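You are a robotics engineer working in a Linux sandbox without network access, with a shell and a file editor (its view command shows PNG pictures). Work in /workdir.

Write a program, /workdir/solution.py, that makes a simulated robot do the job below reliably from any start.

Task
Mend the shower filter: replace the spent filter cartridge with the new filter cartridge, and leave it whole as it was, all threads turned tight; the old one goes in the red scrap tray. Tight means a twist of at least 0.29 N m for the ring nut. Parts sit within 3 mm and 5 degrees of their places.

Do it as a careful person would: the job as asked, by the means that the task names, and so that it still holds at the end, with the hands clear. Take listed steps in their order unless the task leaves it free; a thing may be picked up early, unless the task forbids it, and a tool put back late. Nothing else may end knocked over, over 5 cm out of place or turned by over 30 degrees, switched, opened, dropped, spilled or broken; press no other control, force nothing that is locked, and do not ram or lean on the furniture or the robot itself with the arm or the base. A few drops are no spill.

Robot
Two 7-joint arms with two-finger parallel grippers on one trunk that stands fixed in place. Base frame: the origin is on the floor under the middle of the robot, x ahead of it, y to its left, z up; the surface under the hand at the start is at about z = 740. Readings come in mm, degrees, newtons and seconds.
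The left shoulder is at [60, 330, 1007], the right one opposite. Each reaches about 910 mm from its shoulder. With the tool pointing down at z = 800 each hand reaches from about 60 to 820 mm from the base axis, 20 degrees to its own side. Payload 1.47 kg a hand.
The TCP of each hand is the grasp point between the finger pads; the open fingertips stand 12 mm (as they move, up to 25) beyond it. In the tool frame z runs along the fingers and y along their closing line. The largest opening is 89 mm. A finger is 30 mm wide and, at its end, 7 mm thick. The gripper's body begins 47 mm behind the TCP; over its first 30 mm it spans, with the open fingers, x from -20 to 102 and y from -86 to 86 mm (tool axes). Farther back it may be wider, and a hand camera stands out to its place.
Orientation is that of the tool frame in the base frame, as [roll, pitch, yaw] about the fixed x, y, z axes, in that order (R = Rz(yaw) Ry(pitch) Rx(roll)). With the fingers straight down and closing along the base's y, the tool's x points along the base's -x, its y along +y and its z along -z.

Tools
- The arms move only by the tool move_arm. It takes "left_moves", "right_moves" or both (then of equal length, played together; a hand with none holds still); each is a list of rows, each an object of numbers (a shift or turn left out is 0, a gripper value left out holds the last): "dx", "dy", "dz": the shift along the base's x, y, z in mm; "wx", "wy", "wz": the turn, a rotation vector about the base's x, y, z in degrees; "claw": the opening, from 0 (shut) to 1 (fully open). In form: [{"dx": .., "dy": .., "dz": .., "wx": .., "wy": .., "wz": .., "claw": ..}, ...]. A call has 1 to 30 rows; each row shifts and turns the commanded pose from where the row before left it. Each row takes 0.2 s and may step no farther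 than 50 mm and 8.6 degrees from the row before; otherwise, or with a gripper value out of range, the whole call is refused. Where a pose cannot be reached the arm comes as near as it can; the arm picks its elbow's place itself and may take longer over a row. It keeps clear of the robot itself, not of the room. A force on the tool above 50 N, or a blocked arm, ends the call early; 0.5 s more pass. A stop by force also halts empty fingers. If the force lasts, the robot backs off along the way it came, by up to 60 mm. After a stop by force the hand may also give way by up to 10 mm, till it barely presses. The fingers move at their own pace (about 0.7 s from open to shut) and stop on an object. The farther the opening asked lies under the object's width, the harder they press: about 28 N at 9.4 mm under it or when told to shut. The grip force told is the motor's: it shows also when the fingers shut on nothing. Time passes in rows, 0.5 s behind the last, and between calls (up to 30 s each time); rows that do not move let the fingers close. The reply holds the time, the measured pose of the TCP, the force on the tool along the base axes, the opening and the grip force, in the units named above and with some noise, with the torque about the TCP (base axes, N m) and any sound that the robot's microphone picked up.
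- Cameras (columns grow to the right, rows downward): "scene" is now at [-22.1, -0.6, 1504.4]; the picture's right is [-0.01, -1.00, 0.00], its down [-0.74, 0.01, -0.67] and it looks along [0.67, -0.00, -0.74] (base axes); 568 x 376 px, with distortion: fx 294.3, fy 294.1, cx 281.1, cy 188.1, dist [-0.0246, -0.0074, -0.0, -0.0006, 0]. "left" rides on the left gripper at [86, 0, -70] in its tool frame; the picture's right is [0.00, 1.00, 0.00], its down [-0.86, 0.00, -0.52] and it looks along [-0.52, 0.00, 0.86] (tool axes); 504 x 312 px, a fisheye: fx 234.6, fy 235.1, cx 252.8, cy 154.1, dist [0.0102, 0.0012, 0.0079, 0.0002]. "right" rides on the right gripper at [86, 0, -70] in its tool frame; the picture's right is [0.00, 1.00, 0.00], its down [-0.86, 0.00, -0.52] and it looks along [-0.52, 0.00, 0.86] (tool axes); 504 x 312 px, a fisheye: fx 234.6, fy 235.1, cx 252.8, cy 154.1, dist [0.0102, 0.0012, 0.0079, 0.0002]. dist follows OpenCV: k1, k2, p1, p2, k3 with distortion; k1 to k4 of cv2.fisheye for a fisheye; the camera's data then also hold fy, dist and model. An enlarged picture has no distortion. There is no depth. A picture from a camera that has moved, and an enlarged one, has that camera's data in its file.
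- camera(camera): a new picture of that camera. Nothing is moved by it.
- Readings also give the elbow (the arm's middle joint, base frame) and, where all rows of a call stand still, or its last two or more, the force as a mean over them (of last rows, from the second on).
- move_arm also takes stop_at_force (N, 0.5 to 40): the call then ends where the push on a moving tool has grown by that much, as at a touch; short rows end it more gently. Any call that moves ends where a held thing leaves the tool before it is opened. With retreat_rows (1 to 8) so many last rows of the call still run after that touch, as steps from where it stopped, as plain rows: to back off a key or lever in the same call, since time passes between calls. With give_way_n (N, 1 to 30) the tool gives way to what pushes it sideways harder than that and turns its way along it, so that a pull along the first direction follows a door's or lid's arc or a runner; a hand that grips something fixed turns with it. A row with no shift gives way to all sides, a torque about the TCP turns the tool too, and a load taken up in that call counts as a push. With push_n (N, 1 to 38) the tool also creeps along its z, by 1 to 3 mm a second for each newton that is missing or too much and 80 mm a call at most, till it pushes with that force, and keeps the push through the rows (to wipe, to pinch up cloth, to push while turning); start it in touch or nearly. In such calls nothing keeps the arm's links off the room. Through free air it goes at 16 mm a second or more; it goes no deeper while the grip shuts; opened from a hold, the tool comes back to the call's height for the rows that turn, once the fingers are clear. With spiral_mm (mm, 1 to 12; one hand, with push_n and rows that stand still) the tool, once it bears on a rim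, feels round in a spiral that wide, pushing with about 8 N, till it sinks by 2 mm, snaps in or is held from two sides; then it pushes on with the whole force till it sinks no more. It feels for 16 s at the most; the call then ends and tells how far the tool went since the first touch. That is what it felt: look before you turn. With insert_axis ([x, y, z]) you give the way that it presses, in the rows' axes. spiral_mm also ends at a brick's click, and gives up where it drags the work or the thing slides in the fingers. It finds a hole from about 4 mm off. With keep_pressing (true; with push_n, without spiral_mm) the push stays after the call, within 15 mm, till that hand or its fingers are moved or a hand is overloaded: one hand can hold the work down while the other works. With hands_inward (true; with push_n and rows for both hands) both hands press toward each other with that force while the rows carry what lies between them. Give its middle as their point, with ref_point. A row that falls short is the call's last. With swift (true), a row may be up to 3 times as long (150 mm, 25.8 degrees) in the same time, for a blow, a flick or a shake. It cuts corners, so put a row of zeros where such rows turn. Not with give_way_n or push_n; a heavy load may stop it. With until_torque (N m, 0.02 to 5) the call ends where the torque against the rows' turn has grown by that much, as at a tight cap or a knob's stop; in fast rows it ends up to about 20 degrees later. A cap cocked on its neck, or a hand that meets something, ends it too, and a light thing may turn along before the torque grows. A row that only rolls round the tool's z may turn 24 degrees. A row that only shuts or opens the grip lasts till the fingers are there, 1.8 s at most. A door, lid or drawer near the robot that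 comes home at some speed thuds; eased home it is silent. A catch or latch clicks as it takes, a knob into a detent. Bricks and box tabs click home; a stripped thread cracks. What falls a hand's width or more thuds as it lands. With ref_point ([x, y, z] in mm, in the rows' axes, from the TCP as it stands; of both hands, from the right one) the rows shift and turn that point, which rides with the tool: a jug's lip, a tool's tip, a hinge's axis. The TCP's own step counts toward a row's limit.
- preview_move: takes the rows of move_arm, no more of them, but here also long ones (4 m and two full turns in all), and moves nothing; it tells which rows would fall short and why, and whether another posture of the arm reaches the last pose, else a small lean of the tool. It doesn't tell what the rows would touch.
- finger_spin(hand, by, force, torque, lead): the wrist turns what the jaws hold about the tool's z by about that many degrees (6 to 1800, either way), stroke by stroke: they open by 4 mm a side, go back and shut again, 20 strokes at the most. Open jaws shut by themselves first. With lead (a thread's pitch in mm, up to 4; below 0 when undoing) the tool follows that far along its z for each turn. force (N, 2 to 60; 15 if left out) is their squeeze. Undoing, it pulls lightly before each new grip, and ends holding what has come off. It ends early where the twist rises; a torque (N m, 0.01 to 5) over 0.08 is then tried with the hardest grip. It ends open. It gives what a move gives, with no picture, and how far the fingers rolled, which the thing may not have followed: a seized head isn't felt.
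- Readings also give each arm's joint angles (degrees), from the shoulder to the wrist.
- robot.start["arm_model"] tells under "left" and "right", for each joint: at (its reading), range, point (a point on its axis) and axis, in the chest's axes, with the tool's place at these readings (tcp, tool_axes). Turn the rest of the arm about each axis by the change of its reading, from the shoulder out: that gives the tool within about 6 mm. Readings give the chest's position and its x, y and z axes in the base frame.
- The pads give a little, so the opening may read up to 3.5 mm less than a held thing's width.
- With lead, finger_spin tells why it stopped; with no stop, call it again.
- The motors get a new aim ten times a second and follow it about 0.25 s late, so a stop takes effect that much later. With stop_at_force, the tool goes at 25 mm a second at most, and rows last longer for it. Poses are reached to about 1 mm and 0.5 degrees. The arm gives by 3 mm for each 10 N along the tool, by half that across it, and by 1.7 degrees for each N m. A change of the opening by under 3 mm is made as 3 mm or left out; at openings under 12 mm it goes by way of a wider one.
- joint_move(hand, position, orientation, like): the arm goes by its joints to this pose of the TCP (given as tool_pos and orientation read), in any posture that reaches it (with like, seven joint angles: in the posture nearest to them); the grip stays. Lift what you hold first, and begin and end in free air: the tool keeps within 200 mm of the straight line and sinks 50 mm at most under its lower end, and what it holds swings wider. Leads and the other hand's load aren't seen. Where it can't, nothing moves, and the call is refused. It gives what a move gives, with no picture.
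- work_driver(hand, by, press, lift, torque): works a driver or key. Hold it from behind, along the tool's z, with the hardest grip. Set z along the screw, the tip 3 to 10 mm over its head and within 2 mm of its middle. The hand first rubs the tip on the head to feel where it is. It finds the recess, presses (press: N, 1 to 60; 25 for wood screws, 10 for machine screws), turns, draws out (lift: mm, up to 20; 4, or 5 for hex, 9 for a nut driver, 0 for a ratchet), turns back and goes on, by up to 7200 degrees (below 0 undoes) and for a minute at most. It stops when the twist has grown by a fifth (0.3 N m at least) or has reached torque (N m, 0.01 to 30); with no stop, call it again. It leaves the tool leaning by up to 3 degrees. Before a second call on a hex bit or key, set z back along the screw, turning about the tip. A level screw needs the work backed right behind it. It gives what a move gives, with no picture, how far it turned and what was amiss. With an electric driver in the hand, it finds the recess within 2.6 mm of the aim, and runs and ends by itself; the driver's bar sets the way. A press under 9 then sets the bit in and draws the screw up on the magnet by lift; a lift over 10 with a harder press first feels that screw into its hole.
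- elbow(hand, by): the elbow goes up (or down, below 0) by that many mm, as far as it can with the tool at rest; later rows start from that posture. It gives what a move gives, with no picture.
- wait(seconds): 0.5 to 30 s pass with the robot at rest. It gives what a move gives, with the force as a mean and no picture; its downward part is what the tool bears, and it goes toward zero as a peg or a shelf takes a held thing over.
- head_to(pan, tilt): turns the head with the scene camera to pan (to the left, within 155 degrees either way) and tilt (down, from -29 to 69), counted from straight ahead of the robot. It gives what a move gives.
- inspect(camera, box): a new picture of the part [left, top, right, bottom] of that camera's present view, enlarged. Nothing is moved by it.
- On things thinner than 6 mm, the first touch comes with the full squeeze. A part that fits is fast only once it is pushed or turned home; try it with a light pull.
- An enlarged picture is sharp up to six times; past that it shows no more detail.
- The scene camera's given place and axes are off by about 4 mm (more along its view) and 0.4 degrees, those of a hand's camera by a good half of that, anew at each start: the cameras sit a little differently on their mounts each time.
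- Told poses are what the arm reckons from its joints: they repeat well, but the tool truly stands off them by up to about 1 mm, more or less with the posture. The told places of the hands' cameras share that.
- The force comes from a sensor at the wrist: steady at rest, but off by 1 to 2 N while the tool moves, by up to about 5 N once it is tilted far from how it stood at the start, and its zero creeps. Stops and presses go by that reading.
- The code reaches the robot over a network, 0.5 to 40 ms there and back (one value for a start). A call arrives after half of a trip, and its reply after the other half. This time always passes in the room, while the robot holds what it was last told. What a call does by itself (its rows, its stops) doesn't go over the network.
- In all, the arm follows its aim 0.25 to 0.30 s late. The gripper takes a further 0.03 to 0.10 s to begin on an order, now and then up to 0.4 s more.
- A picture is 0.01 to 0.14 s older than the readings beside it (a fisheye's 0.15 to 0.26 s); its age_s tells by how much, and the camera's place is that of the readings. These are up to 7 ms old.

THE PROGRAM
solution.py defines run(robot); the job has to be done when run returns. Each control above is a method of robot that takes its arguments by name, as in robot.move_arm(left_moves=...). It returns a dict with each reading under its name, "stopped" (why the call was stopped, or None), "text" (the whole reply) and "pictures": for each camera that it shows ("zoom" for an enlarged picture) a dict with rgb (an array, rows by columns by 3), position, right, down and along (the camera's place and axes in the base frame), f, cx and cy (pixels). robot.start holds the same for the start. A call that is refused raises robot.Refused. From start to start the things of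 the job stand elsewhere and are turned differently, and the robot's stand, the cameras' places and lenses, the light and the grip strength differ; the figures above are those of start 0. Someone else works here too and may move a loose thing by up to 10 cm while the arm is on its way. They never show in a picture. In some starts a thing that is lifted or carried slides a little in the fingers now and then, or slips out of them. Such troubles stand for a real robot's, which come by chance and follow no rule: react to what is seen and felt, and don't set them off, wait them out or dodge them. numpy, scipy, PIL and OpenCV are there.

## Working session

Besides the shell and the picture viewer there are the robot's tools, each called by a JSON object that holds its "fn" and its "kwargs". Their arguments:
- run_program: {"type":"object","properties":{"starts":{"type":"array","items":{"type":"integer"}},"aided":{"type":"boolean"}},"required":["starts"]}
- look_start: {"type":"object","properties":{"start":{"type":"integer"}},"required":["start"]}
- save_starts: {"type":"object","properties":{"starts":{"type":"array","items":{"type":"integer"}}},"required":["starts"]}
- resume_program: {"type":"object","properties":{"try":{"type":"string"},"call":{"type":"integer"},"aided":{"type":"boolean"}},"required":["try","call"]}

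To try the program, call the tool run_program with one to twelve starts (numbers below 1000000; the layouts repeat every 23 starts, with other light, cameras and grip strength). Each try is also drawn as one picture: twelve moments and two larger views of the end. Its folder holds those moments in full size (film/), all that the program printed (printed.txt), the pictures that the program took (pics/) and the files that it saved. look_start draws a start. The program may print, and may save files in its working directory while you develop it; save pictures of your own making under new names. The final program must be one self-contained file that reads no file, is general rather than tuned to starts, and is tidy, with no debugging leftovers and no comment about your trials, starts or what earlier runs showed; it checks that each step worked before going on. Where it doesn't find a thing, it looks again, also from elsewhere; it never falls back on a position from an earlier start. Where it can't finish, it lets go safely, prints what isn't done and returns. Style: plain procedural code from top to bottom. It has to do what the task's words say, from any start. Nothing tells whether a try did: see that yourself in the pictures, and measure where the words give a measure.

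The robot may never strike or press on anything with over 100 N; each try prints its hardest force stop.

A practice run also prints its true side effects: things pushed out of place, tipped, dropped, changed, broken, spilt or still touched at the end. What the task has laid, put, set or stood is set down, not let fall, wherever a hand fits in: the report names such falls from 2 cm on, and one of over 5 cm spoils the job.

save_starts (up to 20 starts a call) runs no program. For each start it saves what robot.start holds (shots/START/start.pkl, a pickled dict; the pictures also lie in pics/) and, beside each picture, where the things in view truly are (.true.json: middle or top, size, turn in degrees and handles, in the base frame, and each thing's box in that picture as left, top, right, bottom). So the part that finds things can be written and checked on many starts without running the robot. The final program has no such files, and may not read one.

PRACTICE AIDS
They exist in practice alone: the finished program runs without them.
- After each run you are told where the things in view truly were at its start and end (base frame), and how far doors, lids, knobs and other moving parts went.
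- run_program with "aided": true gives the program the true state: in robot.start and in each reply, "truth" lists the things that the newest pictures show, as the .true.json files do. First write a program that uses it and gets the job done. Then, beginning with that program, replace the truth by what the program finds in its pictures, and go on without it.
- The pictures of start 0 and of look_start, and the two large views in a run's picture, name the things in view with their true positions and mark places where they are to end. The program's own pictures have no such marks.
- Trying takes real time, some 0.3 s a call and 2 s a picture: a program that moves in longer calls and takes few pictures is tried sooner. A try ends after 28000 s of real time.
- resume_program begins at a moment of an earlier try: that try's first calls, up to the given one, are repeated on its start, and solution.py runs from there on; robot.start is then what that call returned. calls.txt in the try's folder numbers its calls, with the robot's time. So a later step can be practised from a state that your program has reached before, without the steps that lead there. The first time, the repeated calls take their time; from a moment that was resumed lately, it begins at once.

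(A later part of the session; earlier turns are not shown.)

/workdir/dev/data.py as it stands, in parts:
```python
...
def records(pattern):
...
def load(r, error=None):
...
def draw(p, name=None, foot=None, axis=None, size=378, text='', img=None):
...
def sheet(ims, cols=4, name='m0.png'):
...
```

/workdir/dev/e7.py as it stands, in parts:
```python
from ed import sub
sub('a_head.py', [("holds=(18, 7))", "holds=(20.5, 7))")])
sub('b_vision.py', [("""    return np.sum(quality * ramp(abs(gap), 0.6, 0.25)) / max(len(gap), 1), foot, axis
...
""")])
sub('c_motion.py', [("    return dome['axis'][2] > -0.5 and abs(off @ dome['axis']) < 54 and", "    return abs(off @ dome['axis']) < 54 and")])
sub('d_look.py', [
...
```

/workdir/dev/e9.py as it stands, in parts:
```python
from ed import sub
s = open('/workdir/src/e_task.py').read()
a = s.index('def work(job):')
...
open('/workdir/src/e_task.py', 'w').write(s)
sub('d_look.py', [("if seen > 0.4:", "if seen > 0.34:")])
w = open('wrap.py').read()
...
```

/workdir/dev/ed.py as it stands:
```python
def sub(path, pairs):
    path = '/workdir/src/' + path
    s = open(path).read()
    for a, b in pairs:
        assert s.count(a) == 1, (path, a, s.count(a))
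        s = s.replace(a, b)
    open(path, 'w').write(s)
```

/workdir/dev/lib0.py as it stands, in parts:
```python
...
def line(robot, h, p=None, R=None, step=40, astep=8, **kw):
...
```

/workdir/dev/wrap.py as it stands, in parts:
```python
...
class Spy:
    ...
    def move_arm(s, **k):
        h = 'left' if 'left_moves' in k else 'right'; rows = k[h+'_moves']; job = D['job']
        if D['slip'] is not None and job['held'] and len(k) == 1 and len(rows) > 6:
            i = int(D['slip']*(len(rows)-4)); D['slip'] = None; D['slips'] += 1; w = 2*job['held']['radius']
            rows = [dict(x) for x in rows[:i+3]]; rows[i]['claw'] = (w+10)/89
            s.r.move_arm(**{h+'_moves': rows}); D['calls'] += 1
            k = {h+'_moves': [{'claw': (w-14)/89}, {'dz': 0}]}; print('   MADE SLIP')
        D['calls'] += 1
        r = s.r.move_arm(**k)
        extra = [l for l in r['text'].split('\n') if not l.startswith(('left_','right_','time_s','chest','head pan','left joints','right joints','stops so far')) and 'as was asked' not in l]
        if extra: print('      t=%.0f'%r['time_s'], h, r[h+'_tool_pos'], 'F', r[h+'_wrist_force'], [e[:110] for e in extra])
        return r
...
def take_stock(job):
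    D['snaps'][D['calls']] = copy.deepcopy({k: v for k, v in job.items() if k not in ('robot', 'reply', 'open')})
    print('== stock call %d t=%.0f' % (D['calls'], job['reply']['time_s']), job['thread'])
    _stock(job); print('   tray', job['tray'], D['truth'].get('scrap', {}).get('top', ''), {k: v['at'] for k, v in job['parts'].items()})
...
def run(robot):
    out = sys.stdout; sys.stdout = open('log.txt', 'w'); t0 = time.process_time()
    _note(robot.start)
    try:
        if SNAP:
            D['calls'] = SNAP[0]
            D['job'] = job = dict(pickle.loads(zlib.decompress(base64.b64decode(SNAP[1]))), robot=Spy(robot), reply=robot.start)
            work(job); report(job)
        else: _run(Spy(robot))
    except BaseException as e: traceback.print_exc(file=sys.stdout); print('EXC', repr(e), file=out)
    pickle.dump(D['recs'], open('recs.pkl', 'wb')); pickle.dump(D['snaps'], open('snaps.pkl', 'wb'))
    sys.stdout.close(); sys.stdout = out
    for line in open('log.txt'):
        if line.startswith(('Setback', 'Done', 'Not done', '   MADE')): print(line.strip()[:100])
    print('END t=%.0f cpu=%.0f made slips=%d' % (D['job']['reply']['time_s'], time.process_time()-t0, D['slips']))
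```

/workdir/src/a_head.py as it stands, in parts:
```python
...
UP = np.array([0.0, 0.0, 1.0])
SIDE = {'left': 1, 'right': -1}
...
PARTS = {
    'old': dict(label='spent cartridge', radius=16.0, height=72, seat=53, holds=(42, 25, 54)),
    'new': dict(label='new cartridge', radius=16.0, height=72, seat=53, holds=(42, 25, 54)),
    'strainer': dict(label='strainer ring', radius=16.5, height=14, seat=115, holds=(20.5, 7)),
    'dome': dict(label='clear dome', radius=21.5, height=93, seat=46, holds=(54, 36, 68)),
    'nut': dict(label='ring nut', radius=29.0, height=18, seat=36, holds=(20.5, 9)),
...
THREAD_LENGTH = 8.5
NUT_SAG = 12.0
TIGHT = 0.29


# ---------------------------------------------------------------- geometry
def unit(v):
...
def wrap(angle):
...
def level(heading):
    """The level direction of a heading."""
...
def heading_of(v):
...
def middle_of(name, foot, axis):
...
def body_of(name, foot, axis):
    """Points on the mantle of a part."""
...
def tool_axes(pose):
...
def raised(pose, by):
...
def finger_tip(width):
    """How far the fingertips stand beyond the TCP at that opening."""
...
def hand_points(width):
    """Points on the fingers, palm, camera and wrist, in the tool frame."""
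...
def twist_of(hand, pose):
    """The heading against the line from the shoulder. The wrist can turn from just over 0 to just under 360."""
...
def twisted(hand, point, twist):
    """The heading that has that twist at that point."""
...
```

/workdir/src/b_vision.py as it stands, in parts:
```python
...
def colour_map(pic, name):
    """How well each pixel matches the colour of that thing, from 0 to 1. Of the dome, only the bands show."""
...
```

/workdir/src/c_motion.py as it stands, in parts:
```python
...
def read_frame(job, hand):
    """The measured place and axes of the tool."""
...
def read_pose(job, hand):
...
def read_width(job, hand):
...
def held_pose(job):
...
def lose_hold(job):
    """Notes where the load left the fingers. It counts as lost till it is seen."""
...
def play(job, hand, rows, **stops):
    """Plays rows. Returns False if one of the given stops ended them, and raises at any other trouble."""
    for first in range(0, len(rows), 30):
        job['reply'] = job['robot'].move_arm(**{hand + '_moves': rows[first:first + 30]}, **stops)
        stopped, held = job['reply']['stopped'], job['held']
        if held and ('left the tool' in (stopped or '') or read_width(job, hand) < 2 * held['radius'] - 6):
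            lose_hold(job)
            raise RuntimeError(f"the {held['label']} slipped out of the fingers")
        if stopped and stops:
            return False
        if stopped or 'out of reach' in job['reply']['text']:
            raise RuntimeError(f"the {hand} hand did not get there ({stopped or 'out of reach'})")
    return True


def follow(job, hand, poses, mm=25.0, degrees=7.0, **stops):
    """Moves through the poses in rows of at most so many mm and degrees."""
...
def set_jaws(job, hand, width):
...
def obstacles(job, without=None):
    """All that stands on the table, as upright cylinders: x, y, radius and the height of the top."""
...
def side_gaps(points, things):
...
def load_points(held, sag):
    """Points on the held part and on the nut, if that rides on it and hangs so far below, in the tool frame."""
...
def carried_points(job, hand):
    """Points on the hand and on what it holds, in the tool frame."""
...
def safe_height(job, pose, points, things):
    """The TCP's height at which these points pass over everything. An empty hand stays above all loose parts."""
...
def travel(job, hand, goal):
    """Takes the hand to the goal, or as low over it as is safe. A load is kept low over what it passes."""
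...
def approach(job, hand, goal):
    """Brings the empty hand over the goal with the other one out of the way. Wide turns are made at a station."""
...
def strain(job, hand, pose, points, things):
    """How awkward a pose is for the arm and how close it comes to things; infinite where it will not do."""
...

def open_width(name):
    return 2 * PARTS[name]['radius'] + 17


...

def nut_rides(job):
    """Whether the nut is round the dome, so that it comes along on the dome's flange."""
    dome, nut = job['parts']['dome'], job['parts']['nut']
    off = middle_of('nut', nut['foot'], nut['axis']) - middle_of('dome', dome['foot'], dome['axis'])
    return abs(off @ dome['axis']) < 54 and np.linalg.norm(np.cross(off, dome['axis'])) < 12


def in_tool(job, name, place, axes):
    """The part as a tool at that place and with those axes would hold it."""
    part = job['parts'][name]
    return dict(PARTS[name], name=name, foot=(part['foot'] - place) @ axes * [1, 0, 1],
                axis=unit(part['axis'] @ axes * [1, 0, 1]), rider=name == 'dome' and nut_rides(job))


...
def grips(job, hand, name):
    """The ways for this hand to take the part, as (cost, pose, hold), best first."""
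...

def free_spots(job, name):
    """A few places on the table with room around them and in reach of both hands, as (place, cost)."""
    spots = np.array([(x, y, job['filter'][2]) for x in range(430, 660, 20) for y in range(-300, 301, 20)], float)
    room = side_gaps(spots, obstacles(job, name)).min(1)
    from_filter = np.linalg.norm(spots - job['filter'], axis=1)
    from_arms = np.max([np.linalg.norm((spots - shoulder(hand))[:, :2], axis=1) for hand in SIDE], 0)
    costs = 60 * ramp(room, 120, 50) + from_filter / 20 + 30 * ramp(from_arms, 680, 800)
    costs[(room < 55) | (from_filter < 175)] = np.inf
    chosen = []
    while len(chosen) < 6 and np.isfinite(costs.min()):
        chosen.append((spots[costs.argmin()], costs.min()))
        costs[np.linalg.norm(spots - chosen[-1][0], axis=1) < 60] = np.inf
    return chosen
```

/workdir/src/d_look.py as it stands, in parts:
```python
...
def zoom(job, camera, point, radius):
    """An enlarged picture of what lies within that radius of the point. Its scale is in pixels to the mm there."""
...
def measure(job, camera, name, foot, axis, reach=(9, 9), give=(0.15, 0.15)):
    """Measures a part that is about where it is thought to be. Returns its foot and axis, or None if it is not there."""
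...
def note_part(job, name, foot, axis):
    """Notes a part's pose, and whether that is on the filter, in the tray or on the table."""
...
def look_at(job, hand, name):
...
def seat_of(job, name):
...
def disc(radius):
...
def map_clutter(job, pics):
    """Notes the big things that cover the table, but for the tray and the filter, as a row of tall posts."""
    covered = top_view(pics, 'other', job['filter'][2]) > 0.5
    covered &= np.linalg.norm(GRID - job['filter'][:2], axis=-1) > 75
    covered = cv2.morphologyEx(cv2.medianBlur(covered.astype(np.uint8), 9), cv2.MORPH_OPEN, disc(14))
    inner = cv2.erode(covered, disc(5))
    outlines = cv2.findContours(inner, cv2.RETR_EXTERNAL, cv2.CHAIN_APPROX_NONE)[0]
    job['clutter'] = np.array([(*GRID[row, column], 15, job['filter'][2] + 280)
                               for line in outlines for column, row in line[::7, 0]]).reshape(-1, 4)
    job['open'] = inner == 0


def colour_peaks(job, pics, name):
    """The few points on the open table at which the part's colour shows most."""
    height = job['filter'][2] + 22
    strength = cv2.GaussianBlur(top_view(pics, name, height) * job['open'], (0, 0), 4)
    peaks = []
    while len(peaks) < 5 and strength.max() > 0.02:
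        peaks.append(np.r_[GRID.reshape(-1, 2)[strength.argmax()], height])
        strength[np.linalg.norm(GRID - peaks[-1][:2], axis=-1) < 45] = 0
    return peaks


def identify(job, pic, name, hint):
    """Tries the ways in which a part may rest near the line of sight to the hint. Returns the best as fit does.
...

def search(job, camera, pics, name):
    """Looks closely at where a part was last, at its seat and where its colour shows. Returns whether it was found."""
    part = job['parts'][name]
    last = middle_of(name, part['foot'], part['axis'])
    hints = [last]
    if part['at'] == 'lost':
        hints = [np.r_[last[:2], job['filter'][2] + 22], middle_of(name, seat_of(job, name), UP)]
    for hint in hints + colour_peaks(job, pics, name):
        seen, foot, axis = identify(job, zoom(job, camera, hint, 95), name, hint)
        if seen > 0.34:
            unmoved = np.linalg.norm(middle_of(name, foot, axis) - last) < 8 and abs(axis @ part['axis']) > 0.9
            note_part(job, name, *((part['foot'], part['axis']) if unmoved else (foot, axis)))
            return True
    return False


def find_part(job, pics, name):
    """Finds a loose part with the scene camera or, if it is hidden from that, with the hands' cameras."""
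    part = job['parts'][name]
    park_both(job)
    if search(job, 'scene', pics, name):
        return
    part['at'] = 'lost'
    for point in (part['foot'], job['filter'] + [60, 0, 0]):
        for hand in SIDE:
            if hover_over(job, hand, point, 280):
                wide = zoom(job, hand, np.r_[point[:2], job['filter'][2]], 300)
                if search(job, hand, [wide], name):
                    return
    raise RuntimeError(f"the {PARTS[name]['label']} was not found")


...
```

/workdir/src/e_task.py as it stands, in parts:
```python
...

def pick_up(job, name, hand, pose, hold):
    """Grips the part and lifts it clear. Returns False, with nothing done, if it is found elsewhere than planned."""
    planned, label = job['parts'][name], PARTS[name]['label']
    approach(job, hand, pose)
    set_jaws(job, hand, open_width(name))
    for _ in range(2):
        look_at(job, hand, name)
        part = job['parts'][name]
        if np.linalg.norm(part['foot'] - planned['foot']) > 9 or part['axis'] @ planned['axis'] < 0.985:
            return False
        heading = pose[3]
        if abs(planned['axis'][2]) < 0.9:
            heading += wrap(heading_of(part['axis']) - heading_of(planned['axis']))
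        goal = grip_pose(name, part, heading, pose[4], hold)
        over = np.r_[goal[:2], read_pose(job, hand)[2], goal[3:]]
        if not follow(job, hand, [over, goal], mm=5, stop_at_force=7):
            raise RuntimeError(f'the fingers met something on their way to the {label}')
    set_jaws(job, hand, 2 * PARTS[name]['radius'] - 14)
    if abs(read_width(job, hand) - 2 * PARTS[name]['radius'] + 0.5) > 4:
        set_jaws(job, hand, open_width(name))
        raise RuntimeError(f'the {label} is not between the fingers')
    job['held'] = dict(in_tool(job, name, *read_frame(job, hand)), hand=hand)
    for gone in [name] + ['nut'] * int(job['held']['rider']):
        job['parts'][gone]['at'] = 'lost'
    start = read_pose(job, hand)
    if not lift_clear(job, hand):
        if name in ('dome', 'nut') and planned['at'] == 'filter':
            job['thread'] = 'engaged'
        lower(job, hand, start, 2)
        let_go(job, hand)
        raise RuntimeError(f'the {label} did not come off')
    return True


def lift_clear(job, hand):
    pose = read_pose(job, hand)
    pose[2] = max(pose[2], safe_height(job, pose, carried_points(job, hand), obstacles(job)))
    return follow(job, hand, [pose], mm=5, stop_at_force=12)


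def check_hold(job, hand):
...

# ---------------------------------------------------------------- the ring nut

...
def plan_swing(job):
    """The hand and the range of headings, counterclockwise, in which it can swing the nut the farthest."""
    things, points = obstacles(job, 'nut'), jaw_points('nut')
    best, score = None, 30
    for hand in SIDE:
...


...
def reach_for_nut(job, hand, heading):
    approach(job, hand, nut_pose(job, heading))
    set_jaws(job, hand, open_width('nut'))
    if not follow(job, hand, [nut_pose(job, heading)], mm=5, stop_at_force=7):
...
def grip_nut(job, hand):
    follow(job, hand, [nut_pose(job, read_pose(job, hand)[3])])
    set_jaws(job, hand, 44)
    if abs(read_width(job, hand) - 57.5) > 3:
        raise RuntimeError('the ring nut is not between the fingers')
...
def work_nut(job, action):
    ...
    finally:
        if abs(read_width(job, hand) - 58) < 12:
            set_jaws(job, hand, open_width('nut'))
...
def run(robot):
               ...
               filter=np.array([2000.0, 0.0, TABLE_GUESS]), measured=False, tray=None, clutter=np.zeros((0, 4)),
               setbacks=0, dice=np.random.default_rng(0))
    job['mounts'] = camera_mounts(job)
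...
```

{"fn": "resume_program", "kwargs": {"try": "028_start22", "call": 243, "aided": true}}

```text
start 22: the program ran to its end; ended at 448 s after 32 calls; force stops 0; side effects: sf dome is still touched; picture: runs/030_start22/film.png
truly, at the start (base frame, mm): new filter cartridge middle [662.0, -220.0, 776.0], turned 126.0 degrees; strainer ring middle [658.0, -100.0, 862.0], turned -90.0 degrees; clear filter dome middle [658.0, -100.0, 832.0], turned -90.0 degrees; ring nut middle [658.0, -100.0, 785.0], turned -90.0 degrees; spent filter cartridge middle [658.0, -100.0, 829.0], turned -90.0 degrees; scrap top [698.0, 160.0, 744.0], turned -90.0 degrees
truly, at the end (base frame, mm): new filter cartridge middle [662.0, -220.0, 776.0], turned 126.0 degrees; strainer ring middle [658.0, -100.0, 862.0], turned -90.0 degrees; clear filter dome middle [658.0, -100.0, 855.0], turned -90.0 degrees; ring nut middle [658.0, -99.0, 808.0], turned -2.0 degrees; spent filter cartridge middle [658.0, -100.0, 829.0], turned -90.0 degrees; scrap top [698.0, 160.0, 744.0], turned -90.0 degrees; shower filter leaflet middle [903.0, -197.0, 873.0], turned -93.0 degrees; red scrap tray middle [698.0, 160.0, 752.0], turned -90.0 degrees
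[650.9, -96.9, 851.9] 428.6 43.2
[650.8, -96.9, 854.9] [0.4, 0.4, -1.7] [([658.0, -100.0, 835.0], None), ([658.0, -100.0, 793.0], None)] None
[650.8, -97.0, 857.4] [0.5, 0.4, -1.5] [([658.0, -100.0, 838.0], None), ([658.0, -100.0, 793.0], None)] None
[650.8, -97.0, 858.4] [0.5, 0.3, -1.6] [([658.0, -100.0, 839.0], None), ([658.0, -100.0, 793.0], None)] None
[650.9, -97.0, 859.8] [0.5, 0.3, -1.8] [([658.0, -100.0, 841.0], None), ([658.0, -100.0, 793.0], None)] None
[650.9, -97.0, 859.8] [0.4, 0.6, -3.9] [([658.0, -100.0, 841.0], None), ([658.0, -100.0, 793.0], None)] None
[651.1, -97.0, 862.0] [0.7, 0.8, -1.8] [([658.0, -100.0, 843.0], None), ([658.0, -100.0, 795.0], None)] None
[651.0, -97.1, 863.4] [0.3, 0.8, -1.7] [([658.0, -100.0, 844.0], None), ([658.0, -100.0, 797.0], None)] None
[651.0, -97.0, 864.2] [0.5, 0.5, -1.8] [([658.0, -100.0, 845.0], None), ([658.0, -100.0, 797.0], None)] None
[651.0, -97.2, 866.3] [0.5, 0.5, -2.0] [([658.0, -100.0, 847.0], None), ([658.0, -100.0, 799.0], None)] None
[650.9, -97.2, 866.8] [0.1, 0.6, -1.7] [([658.0, -100.0, 848.0], None), ([658.0, -100.0, 800.0], None)] None
[651.1, -97.1, 867.8] [0.2, 0.5, -1.9] [([658.0, -100.0, 848.0], None), ([658.0, -100.0, 801.0], None)] None
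[650.8, -97.3, 869.7] [0.3, 0.5, -1.8] [([658.0, -100.0, 850.0], None), ([658.0, -100.0, 803.0], None)] None
[651.1, -96.3, 870.5] [0.4, 0.4, -1.9] [([658.0, -99.0, 851.0], None), ([658.0, -99.0, 804.0], None)] None
[651.1, -96.5, 872.0] [0.4, 0.6, -1.9] [([658.0, -99.0, 853.0], None), ([658.0, -99.0, 805.0], None)] None
[651.2, -96.4, 872.9] [0.5, 0.3, -1.9] [([658.0, -99.0, 854.0], None), ([658.0, -99.0, 806.0], None)] None
[651.1, -96.3, 874.4] [0.5, 0.4, -2.3] [([658.0, -100.0, 855.0], None), ([658.0, -99.0, 808.0], None)] None
```

```bash
cd /workdir/dev && cat > pl.py <<'E'
from data import *
def snap(run, call=None):
    S = pickle.load(open('/workdir/runs/%s/snaps.pkl' % run, 'rb'))
    return S[call or max(S)]
if __name__ == '__main__':
    job = snap(sys.argv[1]); name = sys.argv[2]
    print('filter', job['filter'], 'tray', job['tray'], 'clutter', job['clutter'][:, :2].round().tolist()[::3])
    for n, p in job['parts'].items(): print(n, p['at'], middle_of(n, p['foot'], p['axis']), p['axis'], heading_of(p['axis']))
    for hand in SIDE:
        g = grips(job, hand, name); print(hand, len(g), [(round(c), p[3:].round(), h) for c, p, h in g[:8]])
    print(free_spots(job, name))
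E
python3 pl.py 028_start8 old; python3 pl.py 028_start17 dome; cd ..; python3 - <<'E'
import cv2, glob, numpy as np
ims=[]
for r in ('028_start8','028_start17'):
    f = sorted(glob.glob('runs/%s/pics/*zoom.png'%r), key=lambda s:int(s.split('/')[-1].split('_')[0]))
    import pickle
    R = pickle.load(open('runs/%s/recs.pkl'%r,'rb'))
    k = [i for i,x in enumerate(R) if 'ident' not in x and 'name' not in x][-2:]
    ims.append(np.hstack([cv2.resize(cv2.imread(f[i]), (760,503)) for i in k]))
cv2.imwrite('m0.png', np.vstack(ims))
E
```

```text
filter [656.65  99.62 740.98] tray [702.   363.   744.98] clutter [[960.0, -477.0], [1011.0, -516.0], [1047.0, -504.0], [1026.0, -447.0], [984.0, -417.0], [774.0, 168.0], [807.0, 105.0], [816.0, 42.0], [813.0, -21.0], [834.0, -84.0], [843.0, -147.0], [870.0, -201.0], [933.0, -210.0], [996.0, -216.0], [1047.0, -213.0], [1047.0, -150.0], [1047.0, -87.0], [1047.0, -24.0], [1047.0, 39.0], [1047.0, 102.0], [1047.0, 165.0], [1047.0, 228.0], [996.0, 231.0], [933.0, 219.0], [870.0, 207.0], [807.0, 195.0]]
old table [765.13 166.42 757.46] [ 0.13 -0.99  0.01] -82.76262307727941
new table [734.87 -17.02 776.99] [ 0. -0.  1.] -72.53770595884701
strainer table [611.44 -12.84 747.98] [-0.  0.  1.] 172.1325083316
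dome table [490.7   38.77 787.24] [ 0. -0.  1.] -3.2885816271108577
nut table [490.3   39.31 750.29] [0. 0. 1.] 8.900000000057084
left 0 []
right 0 []
[(array([490.  , 200.  , 740.98]), np.float64(10.351121737392814)), (array([430.  , 200.  , 740.98]), np.float64(12.394137676723583)), (array([ 510.  , -120.  ,  740.98]), np.float64(13.204166507469234)), (array([ 450.  , -120.  ,  740.98]), np.float64(15.077962385837623)), (array([ 510.  , -180.  ,  740.98]), np.float64(15.823990637838856)), (array([ 450.  , -180.  ,  740.98]), np.float64(17.38480844510692))]
filter [658.36  -0.09 740.48] tray [702.   261.   744.48] clutter [[1002.0, -492.0], [1047.0, -516.0], [1044.0, -456.0], [1002.0, -489.0], [1008.0, -600.0], [1047.0, -576.0], [984.0, -558.0], [819.0, -24.0], [819.0, -87.0], [831.0, -147.0], [894.0, -162.0], [957.0, -171.0], [1020.0, -180.0], [1047.0, -150.0], [1047.0, -87.0], [1047.0, -24.0], [1047.0, 39.0], [1047.0, 102.0], [1047.0, 165.0], [1047.0, 228.0], [1041.0, 285.0], [978.0, 273.0], [915.0, 261.0], [852.0, 246.0], [834.0, 186.0], [831.0, 123.0], [828.0, 60.0]]
old tray [706.02 260.55 780.73] [-0. -0.  1.] -120.03362916693537
new filter [658.03   0.2  829.05] [ 0. -0.  1.] -38.52399308969123
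strainer filter [658.16   0.6  861.88] [ 0. -0.  1.] -14.838044316626704
dome table [577.3  -81.84 765.23] [0.95 0.3  0.09] 17.377480882807053
nut table [560.2  -85.31 769.5 ] [-0.96 -0.28  0.  ] -163.7136221972376
left 0 []
right 0 []
[(array([530.  , 120.  , 740.48]), np.float64(8.788923350710748)), (array([490.  ,  60.  , 740.48]), np.float64(8.938152375599035)), (array([470.  , 120.  , 740.48]), np.float64(11.169311726008427)), (array([430.  ,  20.  , 740.48]), np.float64(11.462156235939553)), (array([490.  , 180.  , 740.48]), np.float64(12.326566721138732)), (array([430.  , 180.  , 740.48]), np.float64(14.541409763113256))]
```

View /workdir/m0.png

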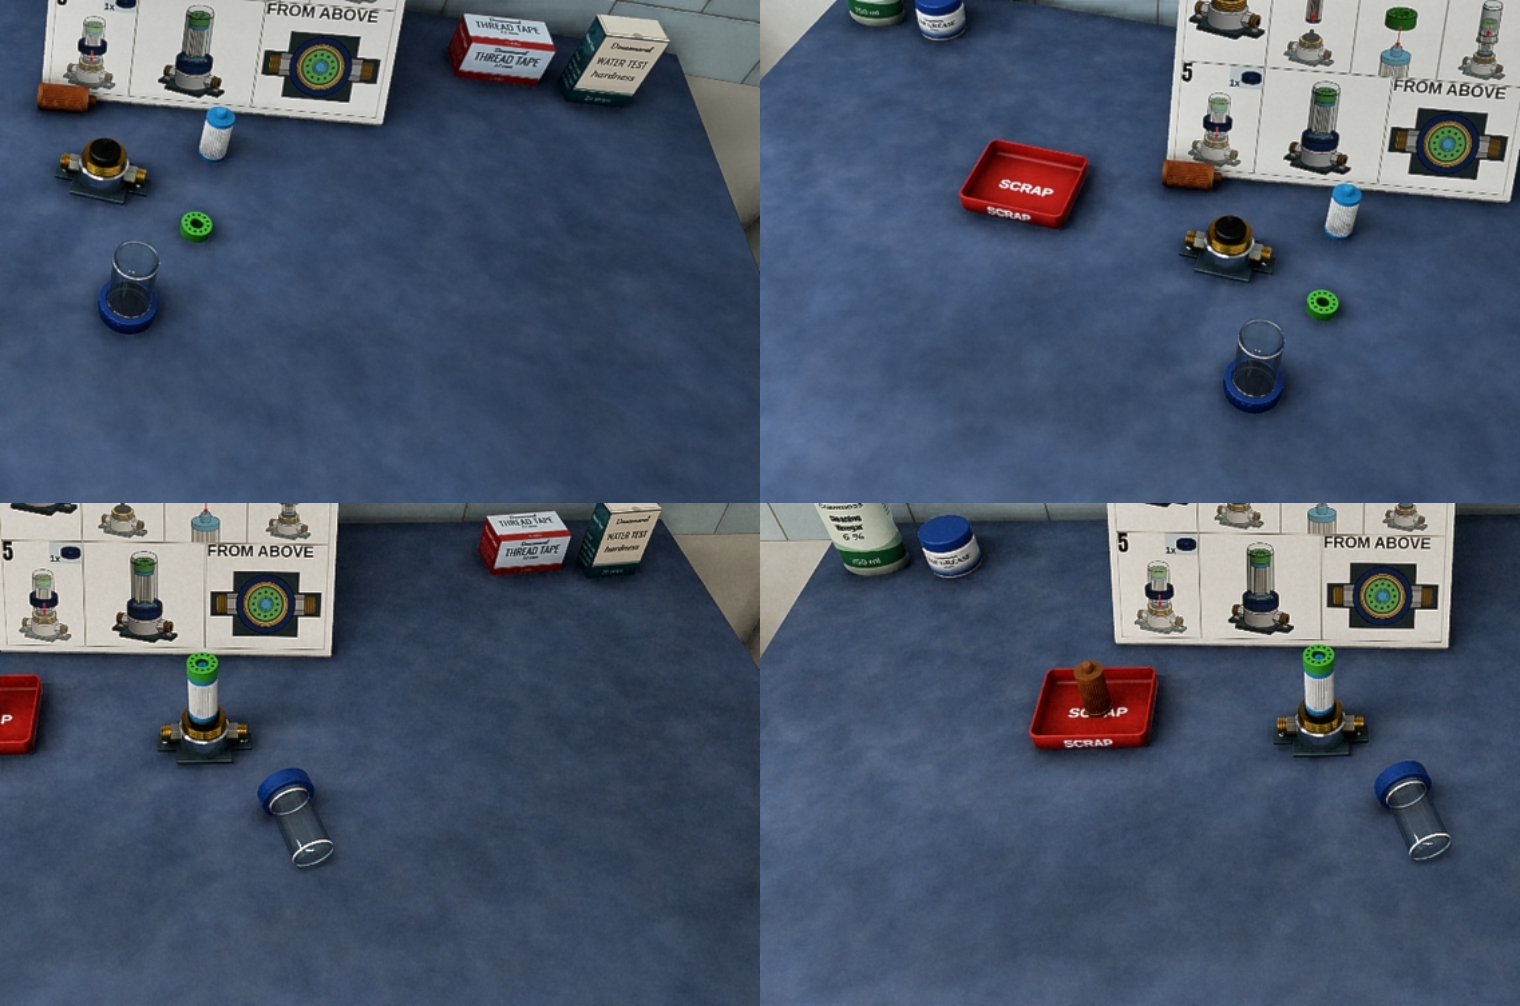

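```bash
cd /workdir && grep "ident \(dome\|nut\)" runs/028_start17/log.txt | cut -c1-200 | head -8; cd dev; cat > v1.py <<'E'
from data import *
R = [r for r in records('028_start17') if r.get('ident') == 'dome']
ims = []
for r in (R[0], R[-1]):
    p = load(r)
    ims.append(draw(p, 'dome', *r['out'], size=760, text='#%d' % r['n']))
    ims.append(draw(p, 'dome', *r['out'], size=760, img=colour_map(p, 'dome')))
sheet([i[:504] for i in ims], 2)
E
python3 v1.py
```

```text
   #27 s ident dome at [583. -70. 762.] seen 0.46 [533.1 -95.7 760.9] tilt 85 head 17 | true [521.0, -97.0, 765.0] tilt 95 err [56.3 15.2  0.2]
   #28 s ident nut at [583. -70. 762.] seen 0.61 [568.8 -82.8 769.5] tilt 90 head -164 | true [560.0, -85.0, 768.0] tilt 90 err [ 0.2 -0.3  1.5]
   #39 s ident dome at [577. -82. 765.] seen 0.46 [532.7 -95.7 761.9] tilt 84 head 18 | true [521.0, -98.0, 765.0] tilt 95 err [55.7 16.3  1.9]
   #40 s ident nut at [560. -85. 770.] seen 0.61 [568.7 -82.7 769.5] tilt 90 head -164 | true [560.0, -85.0, 768.0] tilt 90 err [ 0.1 -0.3  1.5]
   #51 s ident dome at [577. -82. 765.] seen 0.46 [532.6 -95.7 761.9] tilt 84 head 18 | true [521.0, -98.0, 765.0] tilt 95 err [55.7 16.3  1.8]
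   #52 s ident nut at [560. -85. 770.] seen 0.61 [568.8 -82.8 769.5] tilt 90 head -164 | true [560.0, -85.0, 768.0] tilt 90 err [ 0.2 -0.3  1.5]
   #62 s ident dome at [577. -82. 765.] seen 0.46 [532.6 -95.7 761.9] tilt 84 head 18 | true [521.0, -98.0, 765.0] tilt 95 err [55.7 16.4  1.8]
   #63 s ident nut at [560. -85. 770.] seen 0.60 [568.8 -82.8 769.5] tilt 90 head -164 | true [560.0, -85.0, 768.0] tilt 90 err [ 0.1 -0.3  1.5]
```

View /workdir/m0.png

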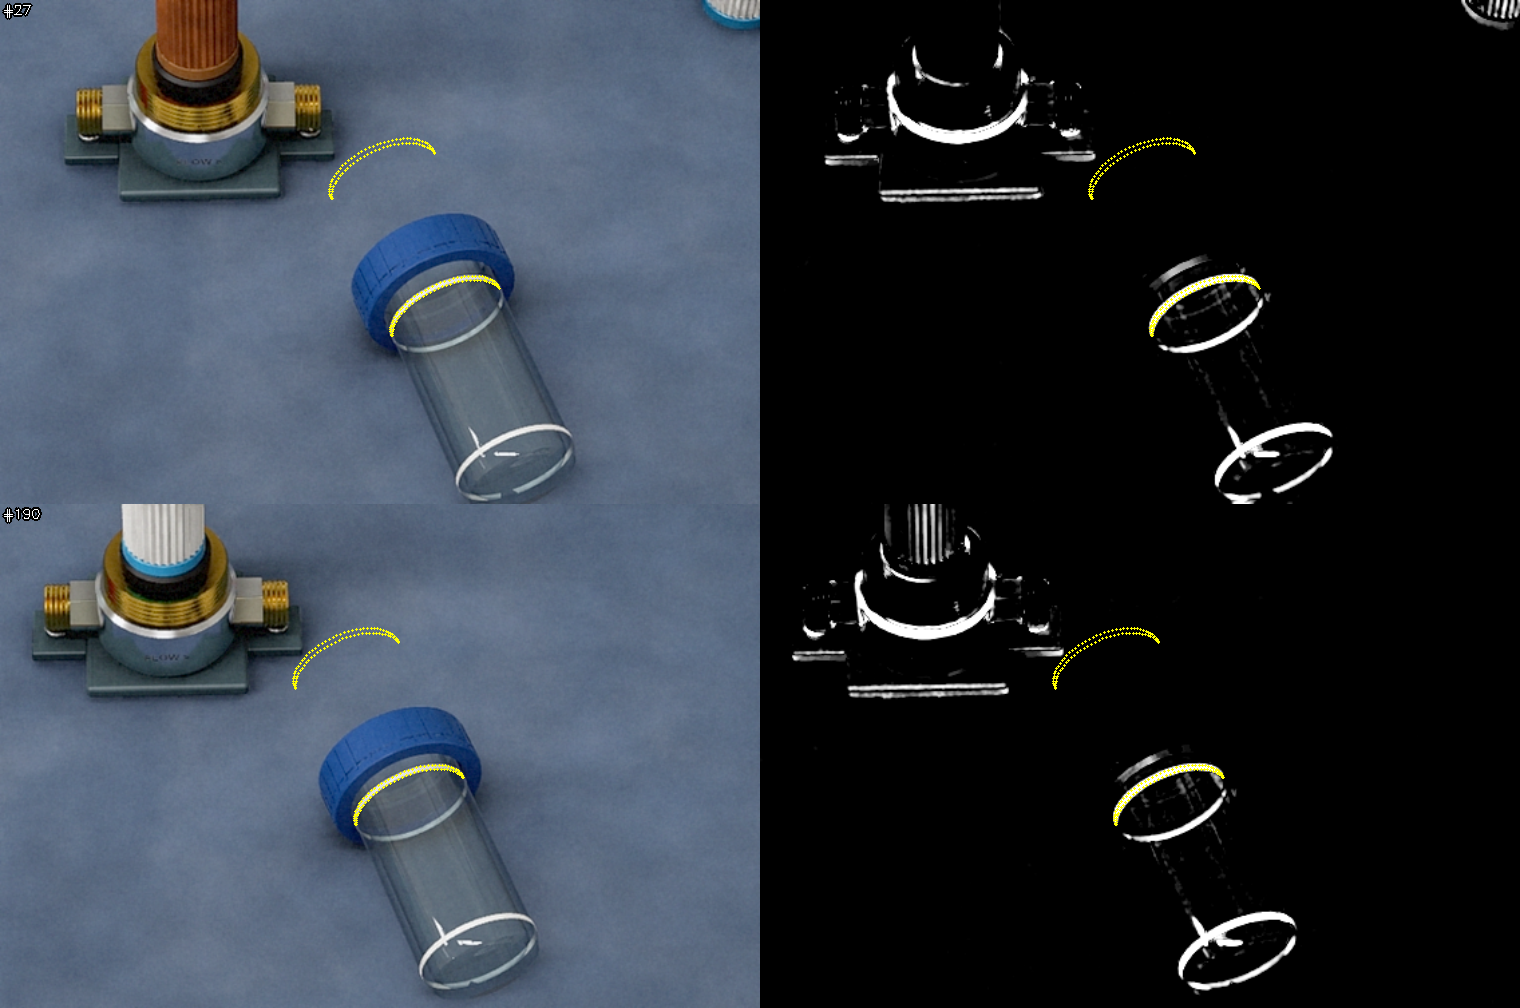

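```bash
cd /workdir/dev && cat > e10.py <<'E'
from ed import sub
def between(path, a, b, new):
    path = '/workdir/src/'+path; s = open(path).read(); i, j = s.index(a), s.index(b)
    open(path, 'w').write(s[:i]+new+s[j:])
sub('c_motion.py', [
("read_width(job, hand) < 2 * held['radius'] - 6", "read_width(job, hand) < held['width'] - 6")])
between('c_motion.py', 'def open_width(', 'def nut_rides(', '''def grip_width(name, hold):
    """A part is held across its axis, so far over its foot, or by its ends where the hold is None."""
    return PARTS[name]['height'] if hold is None else 2 * PARTS[name]['radius']


def jaw_points(width):
    return np.vstack([hand_points(width + GAPE), hand_points(width)])


def grip_pose(name, part, heading, lean, hold):
    """The pose at which the pads close on the part, with their corners over its underside. A part that stands on
    its head is taken a little short, so that the corners also clear the side it is laid on."""
    if hold is None:
        point = middle_of(name, part['foot'], part['axis']) - (PARTS[name]['radius'] - 7) * level(heading)
    else:
        point = part['foot'] + part['axis'] * hold - 3 * np.sign(lean) * level(heading) * (part['axis'][2] < -0.9)
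    pose = np.r_[point, heading, lean]
    axes = tool_axes(pose)
    underside = body_of(name, part['foot'], part['axis'])[:, 2].min()
    pose[2] = max(pose[2], underside + 2.8 + 10 * abs(axes[2, 2]) + 15 * abs(axes[2, 0]))
    pose[:3] -= axes[:, 2] * (finger_tip(grip_width(name, hold)) - 10)
    return pose


''')
between('c_motion.py', 'def in_tool(', 'def free_spots(', '''def in_tool(job, name, hold, place, axes):
    """The part as a tool at that place and with those axes would hold it. The pads centre it and square it up."""
    part = job['parts'][name]
    middle = (middle_of(name, part['foot'], part['axis']) - place) @ axes * [1, 0, 1]
    axis = unit(part['axis'] @ axes * ([0, 1, 0] if hold is None else [1, 0, 1]))
    return dict(name=name, foot=middle - axis * PARTS[name]['height'] / 2, axis=axis, by_ends=hold is None,
                width=grip_width(name, hold), rider=name == 'dome' and nut_rides(job))


def grips(job, hand, name):
    """The ways for this hand to take the part, as (cost, pose, hold), best first."""
    part, things, holds = job['parts'][name], obstacles(job, name), PARTS[name]['holds']
    along, standing = heading_of(part['axis']), abs(part['axis'][2]) > 0.985
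    if standing:
        headings = twisted(hand, part['foot'], np.r_[23:114:10, 247:338:10])
        leans = (45, 35, 25, 10) if part['axis'][2] > 0 else (45, 40, -45)
    else:
        headings, leans = (along, along + 180), (-50, -45, -38, -25, -12, 0, 12, 25, 38, 45, 50)
    ways = [(hold, headings, leans, 12 * rank) for rank, hold in enumerate(holds)]
    if abs(part['axis'][2]) < 0.3 and PARTS[name]['height'] < 80:
        ways.append((None, (along - 90, along + 90), (25, 10, 40, 0), 100))
    found = []
    for hold, headings, leans, extra in ways:
        points = jaw_points(grip_width(name, hold))
        for heading, lean in itertools.product(headings, leans):
            pose = grip_pose(name, part, heading, lean, hold)
            cost = strain(job, hand, pose, points, things) + extra + standing * abs(abs(lean) - 37) / 2
            if np.isfinite(cost):
                found.append((cost, pose, hold))
    return sorted(found, key=lambda option: option[0])


def lay_pose(held, place, heading, pitch):
    """The pose at which the held part rests on place, with its axis pitched that far from upright along the heading."""
    lean = 20 if held['by_ends'] else wrap(np.degrees(np.arctan2(-held['axis'][0], -held['axis'][2])) - pitch)
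    pose = np.r_[place, heading, lean]
    body = load_points(held, 0) @ tool_axes(pose).T
    pose[:3] -= [*body[:, :2].mean(0), body[:, 2].min()]
    return pose


def lay_options(job, hand, held, start, places, pitches):
    """The ways to set the held part down from the pose start, as (cost, pose, place, pitch), best first.
    A part that is laid on the table is laid across the arm's line, where it is easy to take again."""
    things, points = obstacles(job, held['name']), jaw_points(held['width'])
    found = []
    for (place, extra), pitch in itertools.product(places, pitches):
        twists = np.arange(23, 114, 10)
        if held['by_ends'] and pitch == 0:
            continue
        if pitch and len(places) > 1:
            twists = twists[:2] if held['by_ends'] else twists[6:9]
        for twist in twists if twist_of(hand, start) < 180 else 360 - twists:
            pose = lay_pose(held, place, twisted(hand, place, twist), pitch)
            cost = strain(job, hand, pose, points, things) + extra + np.linalg.norm(pose[:2] - start[:2]) / 15
            if np.isfinite(cost):
                found.append((cost + abs(twist_of(hand, pose) - twist_of(hand, start)) / 20, pose, place, pitch))
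    return sorted(found, key=lambda option: option[0])


def plan_move(job, name, places, pitches):
    """The best hand, grip pose and hold for bringing the part to one of the places; None if there is none."""
    best, lowest = None, np.inf
    for hand in SIDE:
        tried = set()
        for cost, pose, hold in grips(job, hand, name):
            kind = pose[4], hold, twist_of(hand, pose) < 180
            cost += 10 * (hand != job['main'])
            if kind not in tried and cost < lowest:
                tried.add(kind)
                held = in_tool(job, name, hold, pose[:3], tool_axes(pose))
                lays = lay_options(job, hand, held, pose, places, pitches)
                if lays and cost + lays[0][0] < lowest:
                    best, lowest = (hand, pose, hold), cost + lays[0][0]
    return best


''')
sub('c_motion.py', [("""f"the {held['label']} slipped""", """f"the {PARTS[held['name']]['label']} slipped""")])
sub('a_head.py', [("import cv2\n", "import itertools\n\nimport cv2\n"), ("TIGHT = 0.29\n", "TIGHT = 0.29\nGAPE = 17.0\n")])
between('d_look.py', 'def search(', 'def find_part(', '''def search(job, camera, pics, name):
    """Looks closely at where a part was last, at its seat and where its colour shows. Returns whether it was found."""
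    part, finds = job['parts'][name], []
    last = middle_of(name, part['foot'], part['axis'])
    hints = [last]
    if part['at'] == 'lost':
        hints = [np.r_[last[:2], job['filter'][2] + 22], middle_of(name, seat_of(job, name), UP)]
    for hint in hints + colour_peaks(job, pics, name):
        seen, foot, axis = identify(job, zoom(job, camera, hint, 95), name, hint)
        unmoved = np.linalg.norm(middle_of(name, foot, axis) - last) < 8 and abs(axis @ part['axis']) > 0.9
        if seen > 0.34:
            finds.append((seen, part['foot'], part['axis']) if unmoved else (seen, foot, axis))
            if seen > 0.65 or unmoved and name != 'dome':
                break
    if finds:
        note_part(job, name, *max(finds, key=lambda found: found[0])[1:])
    return bool(finds)


''')
sub('d_look.py', [("len(peaks) < 5", "len(peaks) < 7"),
('''    """Notes the big things that cover the table, but for the tray and the filter, as a row of tall posts."""''',
 '''    """Notes the big things that cover the table in every picture, but for the tray and the filter, as tall posts."""'''),
("""    inner = cv2.erode(covered, disc(5))
    outlines = cv2.findContours(inner, cv2.RETR_EXTERNAL, cv2.CHAIN_APPROX_NONE)[0]
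""", """    job['open'] = job['open'] | (cv2.erode(covered, disc(5)) == 0)
    outlines = cv2.findContours(np.uint8(~job['open']), cv2.RETR_EXTERNAL, cv2.CHAIN_APPROX_NONE)[0]
"""), ("    job['open'] = inner == 0\n", "")])
between('e_task.py', 'def pick_up(', '# ---------------------------------------------------------------- the ring nut', '''def pick_up(job, name, hand, pose, hold):
    """Grips the part and lifts it clear. Returns False, with nothing done, if it is found elsewhere than planned."""
    planned, label, width = job['parts'][name], PARTS[name]['label'], grip_width(name, hold)
    approach(job, hand, pose)
    set_jaws(job, hand, width + GAPE)
    for _ in range(2):
        look_at(job, hand, name)
        part = job['parts'][name]
        if np.linalg.norm(part['foot'] - planned['foot']) > 9 or part['axis'] @ planned['axis'] < 0.985:
            return False
        heading = pose[3]
        if abs(planned['axis'][2]) < 0.9:
            heading += wrap(heading_of(part['axis']) - heading_of(planned['axis']))
        goal = grip_pose(name, part, heading, pose[4], hold)
        over = np.r_[goal[:2], read_pose(job, hand)[2], goal[3:]]
        if not follow(job, hand, [over, goal], mm=5, stop_at_force=7):
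            raise RuntimeError(f'the fingers met something on their way to the {label}')
    set_jaws(job, hand, width - 14)
    if abs(read_width(job, hand) - width + 0.5) > 4:
        set_jaws(job, hand, width + GAPE)
        raise RuntimeError(f'the {label} is not between the fingers')
    job['held'] = dict(in_tool(job, name, hold, *read_frame(job, hand)), hand=hand, tries=0)
    for gone in [name] + ['nut'] * int(job['held']['rider']):
        job['parts'][gone]['at'] = 'lost'
    start = read_pose(job, hand)
    if not lift_clear(job, hand):
        if name in ('dome', 'nut') and planned['at'] == 'filter':
            job['thread'] = 'engaged'
        lower(job, hand, start, 2)
        let_go(job, hand)
        raise RuntimeError(f'the {label} did not come off')
    return True


def lift_clear(job, hand):
    """Lifts the held part over what is under it, gently at first. Returns False if something holds it back."""
    pose = read_pose(job, hand)
    rise = max(safe_height(job, pose, carried_points(job, hand), obstacles(job)) - pose[2], 0)
    return (follow(job, hand, [raised(pose, min(rise, 15))], mm=1.2, stop_at_force=15)
            and follow(job, hand, [raised(pose, rise)], mm=5, stop_at_force=12))


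def check_hold(job, hand):
    """Measures how the part sits in the fingers, as it may have slid."""
    held, (place, axes) = job['held'], read_frame(job, hand)
    found = not held['by_ends'] and measure(job, hand, held['name'], *held_pose(job), (3, 36), (0.15, 0.001))
    if found:
        held.update(foot=(found[0] - place) @ axes, axis=unit(found[1] @ axes * [1, 0, 1]))


def lower(job, hand, pose, slack):
    """Lowers the held part till it touches. Returns whether it went as deep as the pose, but for the slack."""
    for force in (3.5, 6, 9):
        follow(job, hand, [raised(pose, -4)], mm=2, stop_at_force=force)
        if read_pose(job, hand)[2] < pose[2] + slack:
            return True
    return False


def let_go(job, hand):
    """Opens the fingers, rises and looks how the part was left."""
    name, width = job['held']['name'], job['held']['width']
    lose_hold(job)
    set_jaws(job, hand, width + GAPE)
    note_part(job, name, job['parts'][name]['foot'], job['parts'][name]['axis'])
    pose = read_pose(job, hand)
    pose[2] = max(pose[2] + 40, safe_height(job, pose, carried_points(job, hand), obstacles(job)))
    follow(job, hand, [pose], mm=15)
    look_at(job, hand, name)
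    if name == 'dome' and job['parts']['strainer']['at'] == 'filter':
        job['parts']['strainer']['at'] = 'lost'


def set_down(job, places, pitches):
    """Carries the held part to the best of the places and sets it down there."""
    hand, held, label = job['held']['hand'], job['held'], PARTS[job['held']['name']]['label']
    check_hold(job, hand)
    options = lay_options(job, hand, held, read_pose(job, hand), places, pitches)
    if not options:
        raise RuntimeError(f'the {label} cannot be set down as it is held')
    _, pose, place, pitch = options[0]
    for aside in ((0, 0), (0, 0), (1.5, 0), (-1.5, 0), (0, 1.5), (0, -1.5)):
        travel(job, hand, pose)
        check_hold(job, hand)
        pose = lay_pose(held, place + [*aside, 0], pose[3], pitch)
        if abs(pose[4] - read_pose(job, hand)[4]) > 4:
            travel(job, hand, pose)
        for _ in range(2):
            follow(job, hand, [np.r_[pose[:2], read_pose(job, hand)[2], pose[3:]]])
        if lower(job, hand, pose, 2 if place[2] > job['filter'][2] + 20 else 7) or not lift_clear(job, hand):
            return let_go(job, hand)
    raise RuntimeError(f'the {label} did not go down')


def put_aside(job):
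    """Gets a part that could not be placed out of the fingers: on a free spot, or else as it hangs."""
    hand, held = job['held']['hand'], job['held']
    spots = free_spots(job, held['name'])
    held['tries'] += 1
    lift_clear(job, hand)
    pose = read_pose(job, hand)
    if held['tries'] == 1:
        return set_down(job, spots, [0] if lay_options(job, hand, held, pose, spots, [0]) else [90, -90])
    if held['tries'] == 2 and spots:
        travel(job, hand, np.r_[spots[0][0], twisted(hand, spots[0][0], twist_of(hand, pose)), pose[4]])
    follow(job, hand, [raised(read_pose(job, hand), -200)], mm=3, stop_at_force=5)
    let_go(job, hand)


def move_part(job, name, places, pitches):
    """Tries to bring a part to one of the places. Returns False if no hand can."""
    plan = plan_move(job, name, places, pitches)
    if plan and pick_up(job, name, *plan):
        set_down(job, places, pitches)
    return plan is not None


def put_on_table(job, name):
    """Stands a part on a free spot; one that cannot be righted in one go is laid so that it can be next time.
    If the fingers have no room at it, a loose part beside it is taken away instead."""
    parts = job['parts']
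    beside = [other for other in PARTS if other != name and parts[other]['at'] == 'table'
              and np.linalg.norm(parts[other]['foot'] - parts[name]['foot']) < 130]
    for chosen, pitches in itertools.product([name] + beside, ([0], [90, -90])):
        if move_part(job, chosen, free_spots(job, chosen), pitches):
            return
    parts[name]['at'] = 'lost'
    raise RuntimeError(f"no hand can take the {PARTS[name]['label']}")


''')
s = open('/workdir/src/e_task.py').read()
s = s.replace("open_width('nut')", "NUT_WIDTH + GAPE").replace("jaw_points('nut')", "jaw_points(NUT_WIDTH)")
s = s.replace("set_jaws(job, hand, 44)", "set_jaws(job, hand, NUT_WIDTH - 14)").replace("read_width(job, hand) - 57.5) > 3", "read_width(job, hand) - NUT_WIDTH + 0.5) > 3").replace("read_width(job, hand) - 58) < 12", "read_width(job, hand) - NUT_WIDTH) < 12")
s = s.replace("               setbacks=0, dice", "               open=False, setbacks=0, dice")
open('/workdir/src/e_task.py', 'w').write(s)
sub('a_head.py', [("NUT_SAG = 12.0\n", "NUT_WIDTH = 2 * PARTS['nut']['radius']\nNUT_SAG = 12.0\n")])
w = open('wrap.py').read()
w = w.replace("w = 2*job['held']['radius']", "w = job['held']['width']").replace("if k not in ('robot', 'reply', 'open')", "if k not in ('robot', 'reply')")
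w = w.replace("robot=Spy(robot), reply=robot.start)", "robot=Spy(robot), reply=robot.start); job.setdefault('open', False)")
open('wrap.py', 'w').write(w)
E
python3 e10.py && grep -n "open_width\|held\['label'\]\|held\['radius'\]" ../src/*.py; cat > cover.py <<'E'
"""Where can dropped parts be taken? Random resting poses, also rolled against things."""
from pl import *
import copy
job0 = snap(sys.argv[1], int(sys.argv[2])); name = sys.argv[3]; lying = sys.argv[4] == 'lie'
rng = np.random.default_rng(0); F = job0['filter']; r, h = PARTS[name]['radius'], PARTS[name]['height']
for n in job0['parts']:
    if job0['parts'][n]['at'] != 'filter' or n in ('dome', 'nut', name): job0['parts'][n]['at'] = 'lost'
job0['parts']['nut' if name != 'nut' else 'dome']['foot'] = np.array([0., 0, 0])
things = obstacles(job0, name)
im = np.full((700, 900, 3), 255, np.uint8)
px = lambda p: (int(450-(p[1]-F[1]-80)*1.3), int(650-(p[0]-430)*1.3))
for t in things: cv2.circle(im, px(t), int(t[2]*1.3), (150,150,150), 1)
def clear(m, axis):
    b = body_of(name, m-axis*h/2, axis)
    return np.maximum(side_gaps(b, things), b[:, 2:]-things[:, 3]).min() > 0.5
ok = n = 0
while n < int(sys.argv[5]):
    m = F+[rng.uniform(-130, 160), rng.uniform(-150, 330), r if lying else h/2]
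    axis = level(rng.uniform(0, 360)) if lying else UP
    if not clear(m, axis) or np.linalg.norm((m-job0['tray'])[:2]) < 72 or m[0] > np.interp(m[1], *job0['clutter'][(job0['clutter'][:,0]<860)][np.argsort(job0['clutter'][job0['clutter'][:,0]<860][:,1])][:, [1,0]].T): continue
    if lying:
        for k in range(int(rng.uniform(0, 60))):
            if clear(m+2*np.cross(axis, UP), axis): m = m+2*np.cross(axis, UP)
    job = copy.deepcopy(job0); job['parts'][name] = dict(at='table', foot=m-axis*h/2, axis=axis)
    g = grips(job, 'left', name)+grips(job, 'right', name)
    col = (0,0,255) if not g else (255,120,0) if all(x[2] is None for x in g) else (0,170,0)
    n += 1; ok += bool(g)
    if lying: cv2.line(im, px(m-axis*h/2), px(m+axis*h/2), col, 2)
    cv2.circle(im, px(m), 4, col, -1)
print(name, ok, n); cv2.putText(im, name+' '+sys.argv[4], (10, 30), 0, 1, (0,0,0), 2); cv2.imwrite(sys.argv[6], im)
E
python3 - <<'E'
import pickle
print(sorted(pickle.load(open('/workdir/runs/028_start8/snaps.pkl','rb')))[:6])
E
```

```text
[21, 220, 243, 269, 291, 302]
```

```bash
cd /workdir/dev && time (python3 cover.py 028_start8 291 old lie 150 /tmp/c1.png & python3 cover.py 028_start8 243 strainer stand 150 /tmp/c2.png; wait; python3 cover.py 028_start8 243 dome lie 120 /tmp/c3.png & python3 cover.py 028_start8 291 old stand 120 /tmp/c4.png; wait); python3 -c "
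import cv2, numpy as np
a=[cv2.imread('/tmp/c%d.png'%i) for i in (1,2,3,4)]
cv2.imwrite('/workdir/m0.png', cv2.resize(np.vstack([np.hstack(a[:2]), np.hstack(a[2:])]), None, fx=.8, fy=.8, interpolation=cv2.INTER_AREA))"
```

```text
old 135 150
strainer 139 150
dome 93 120
old 116 120
real	0m49.945s
user	1m8.771s
sys	0m0.317s
```

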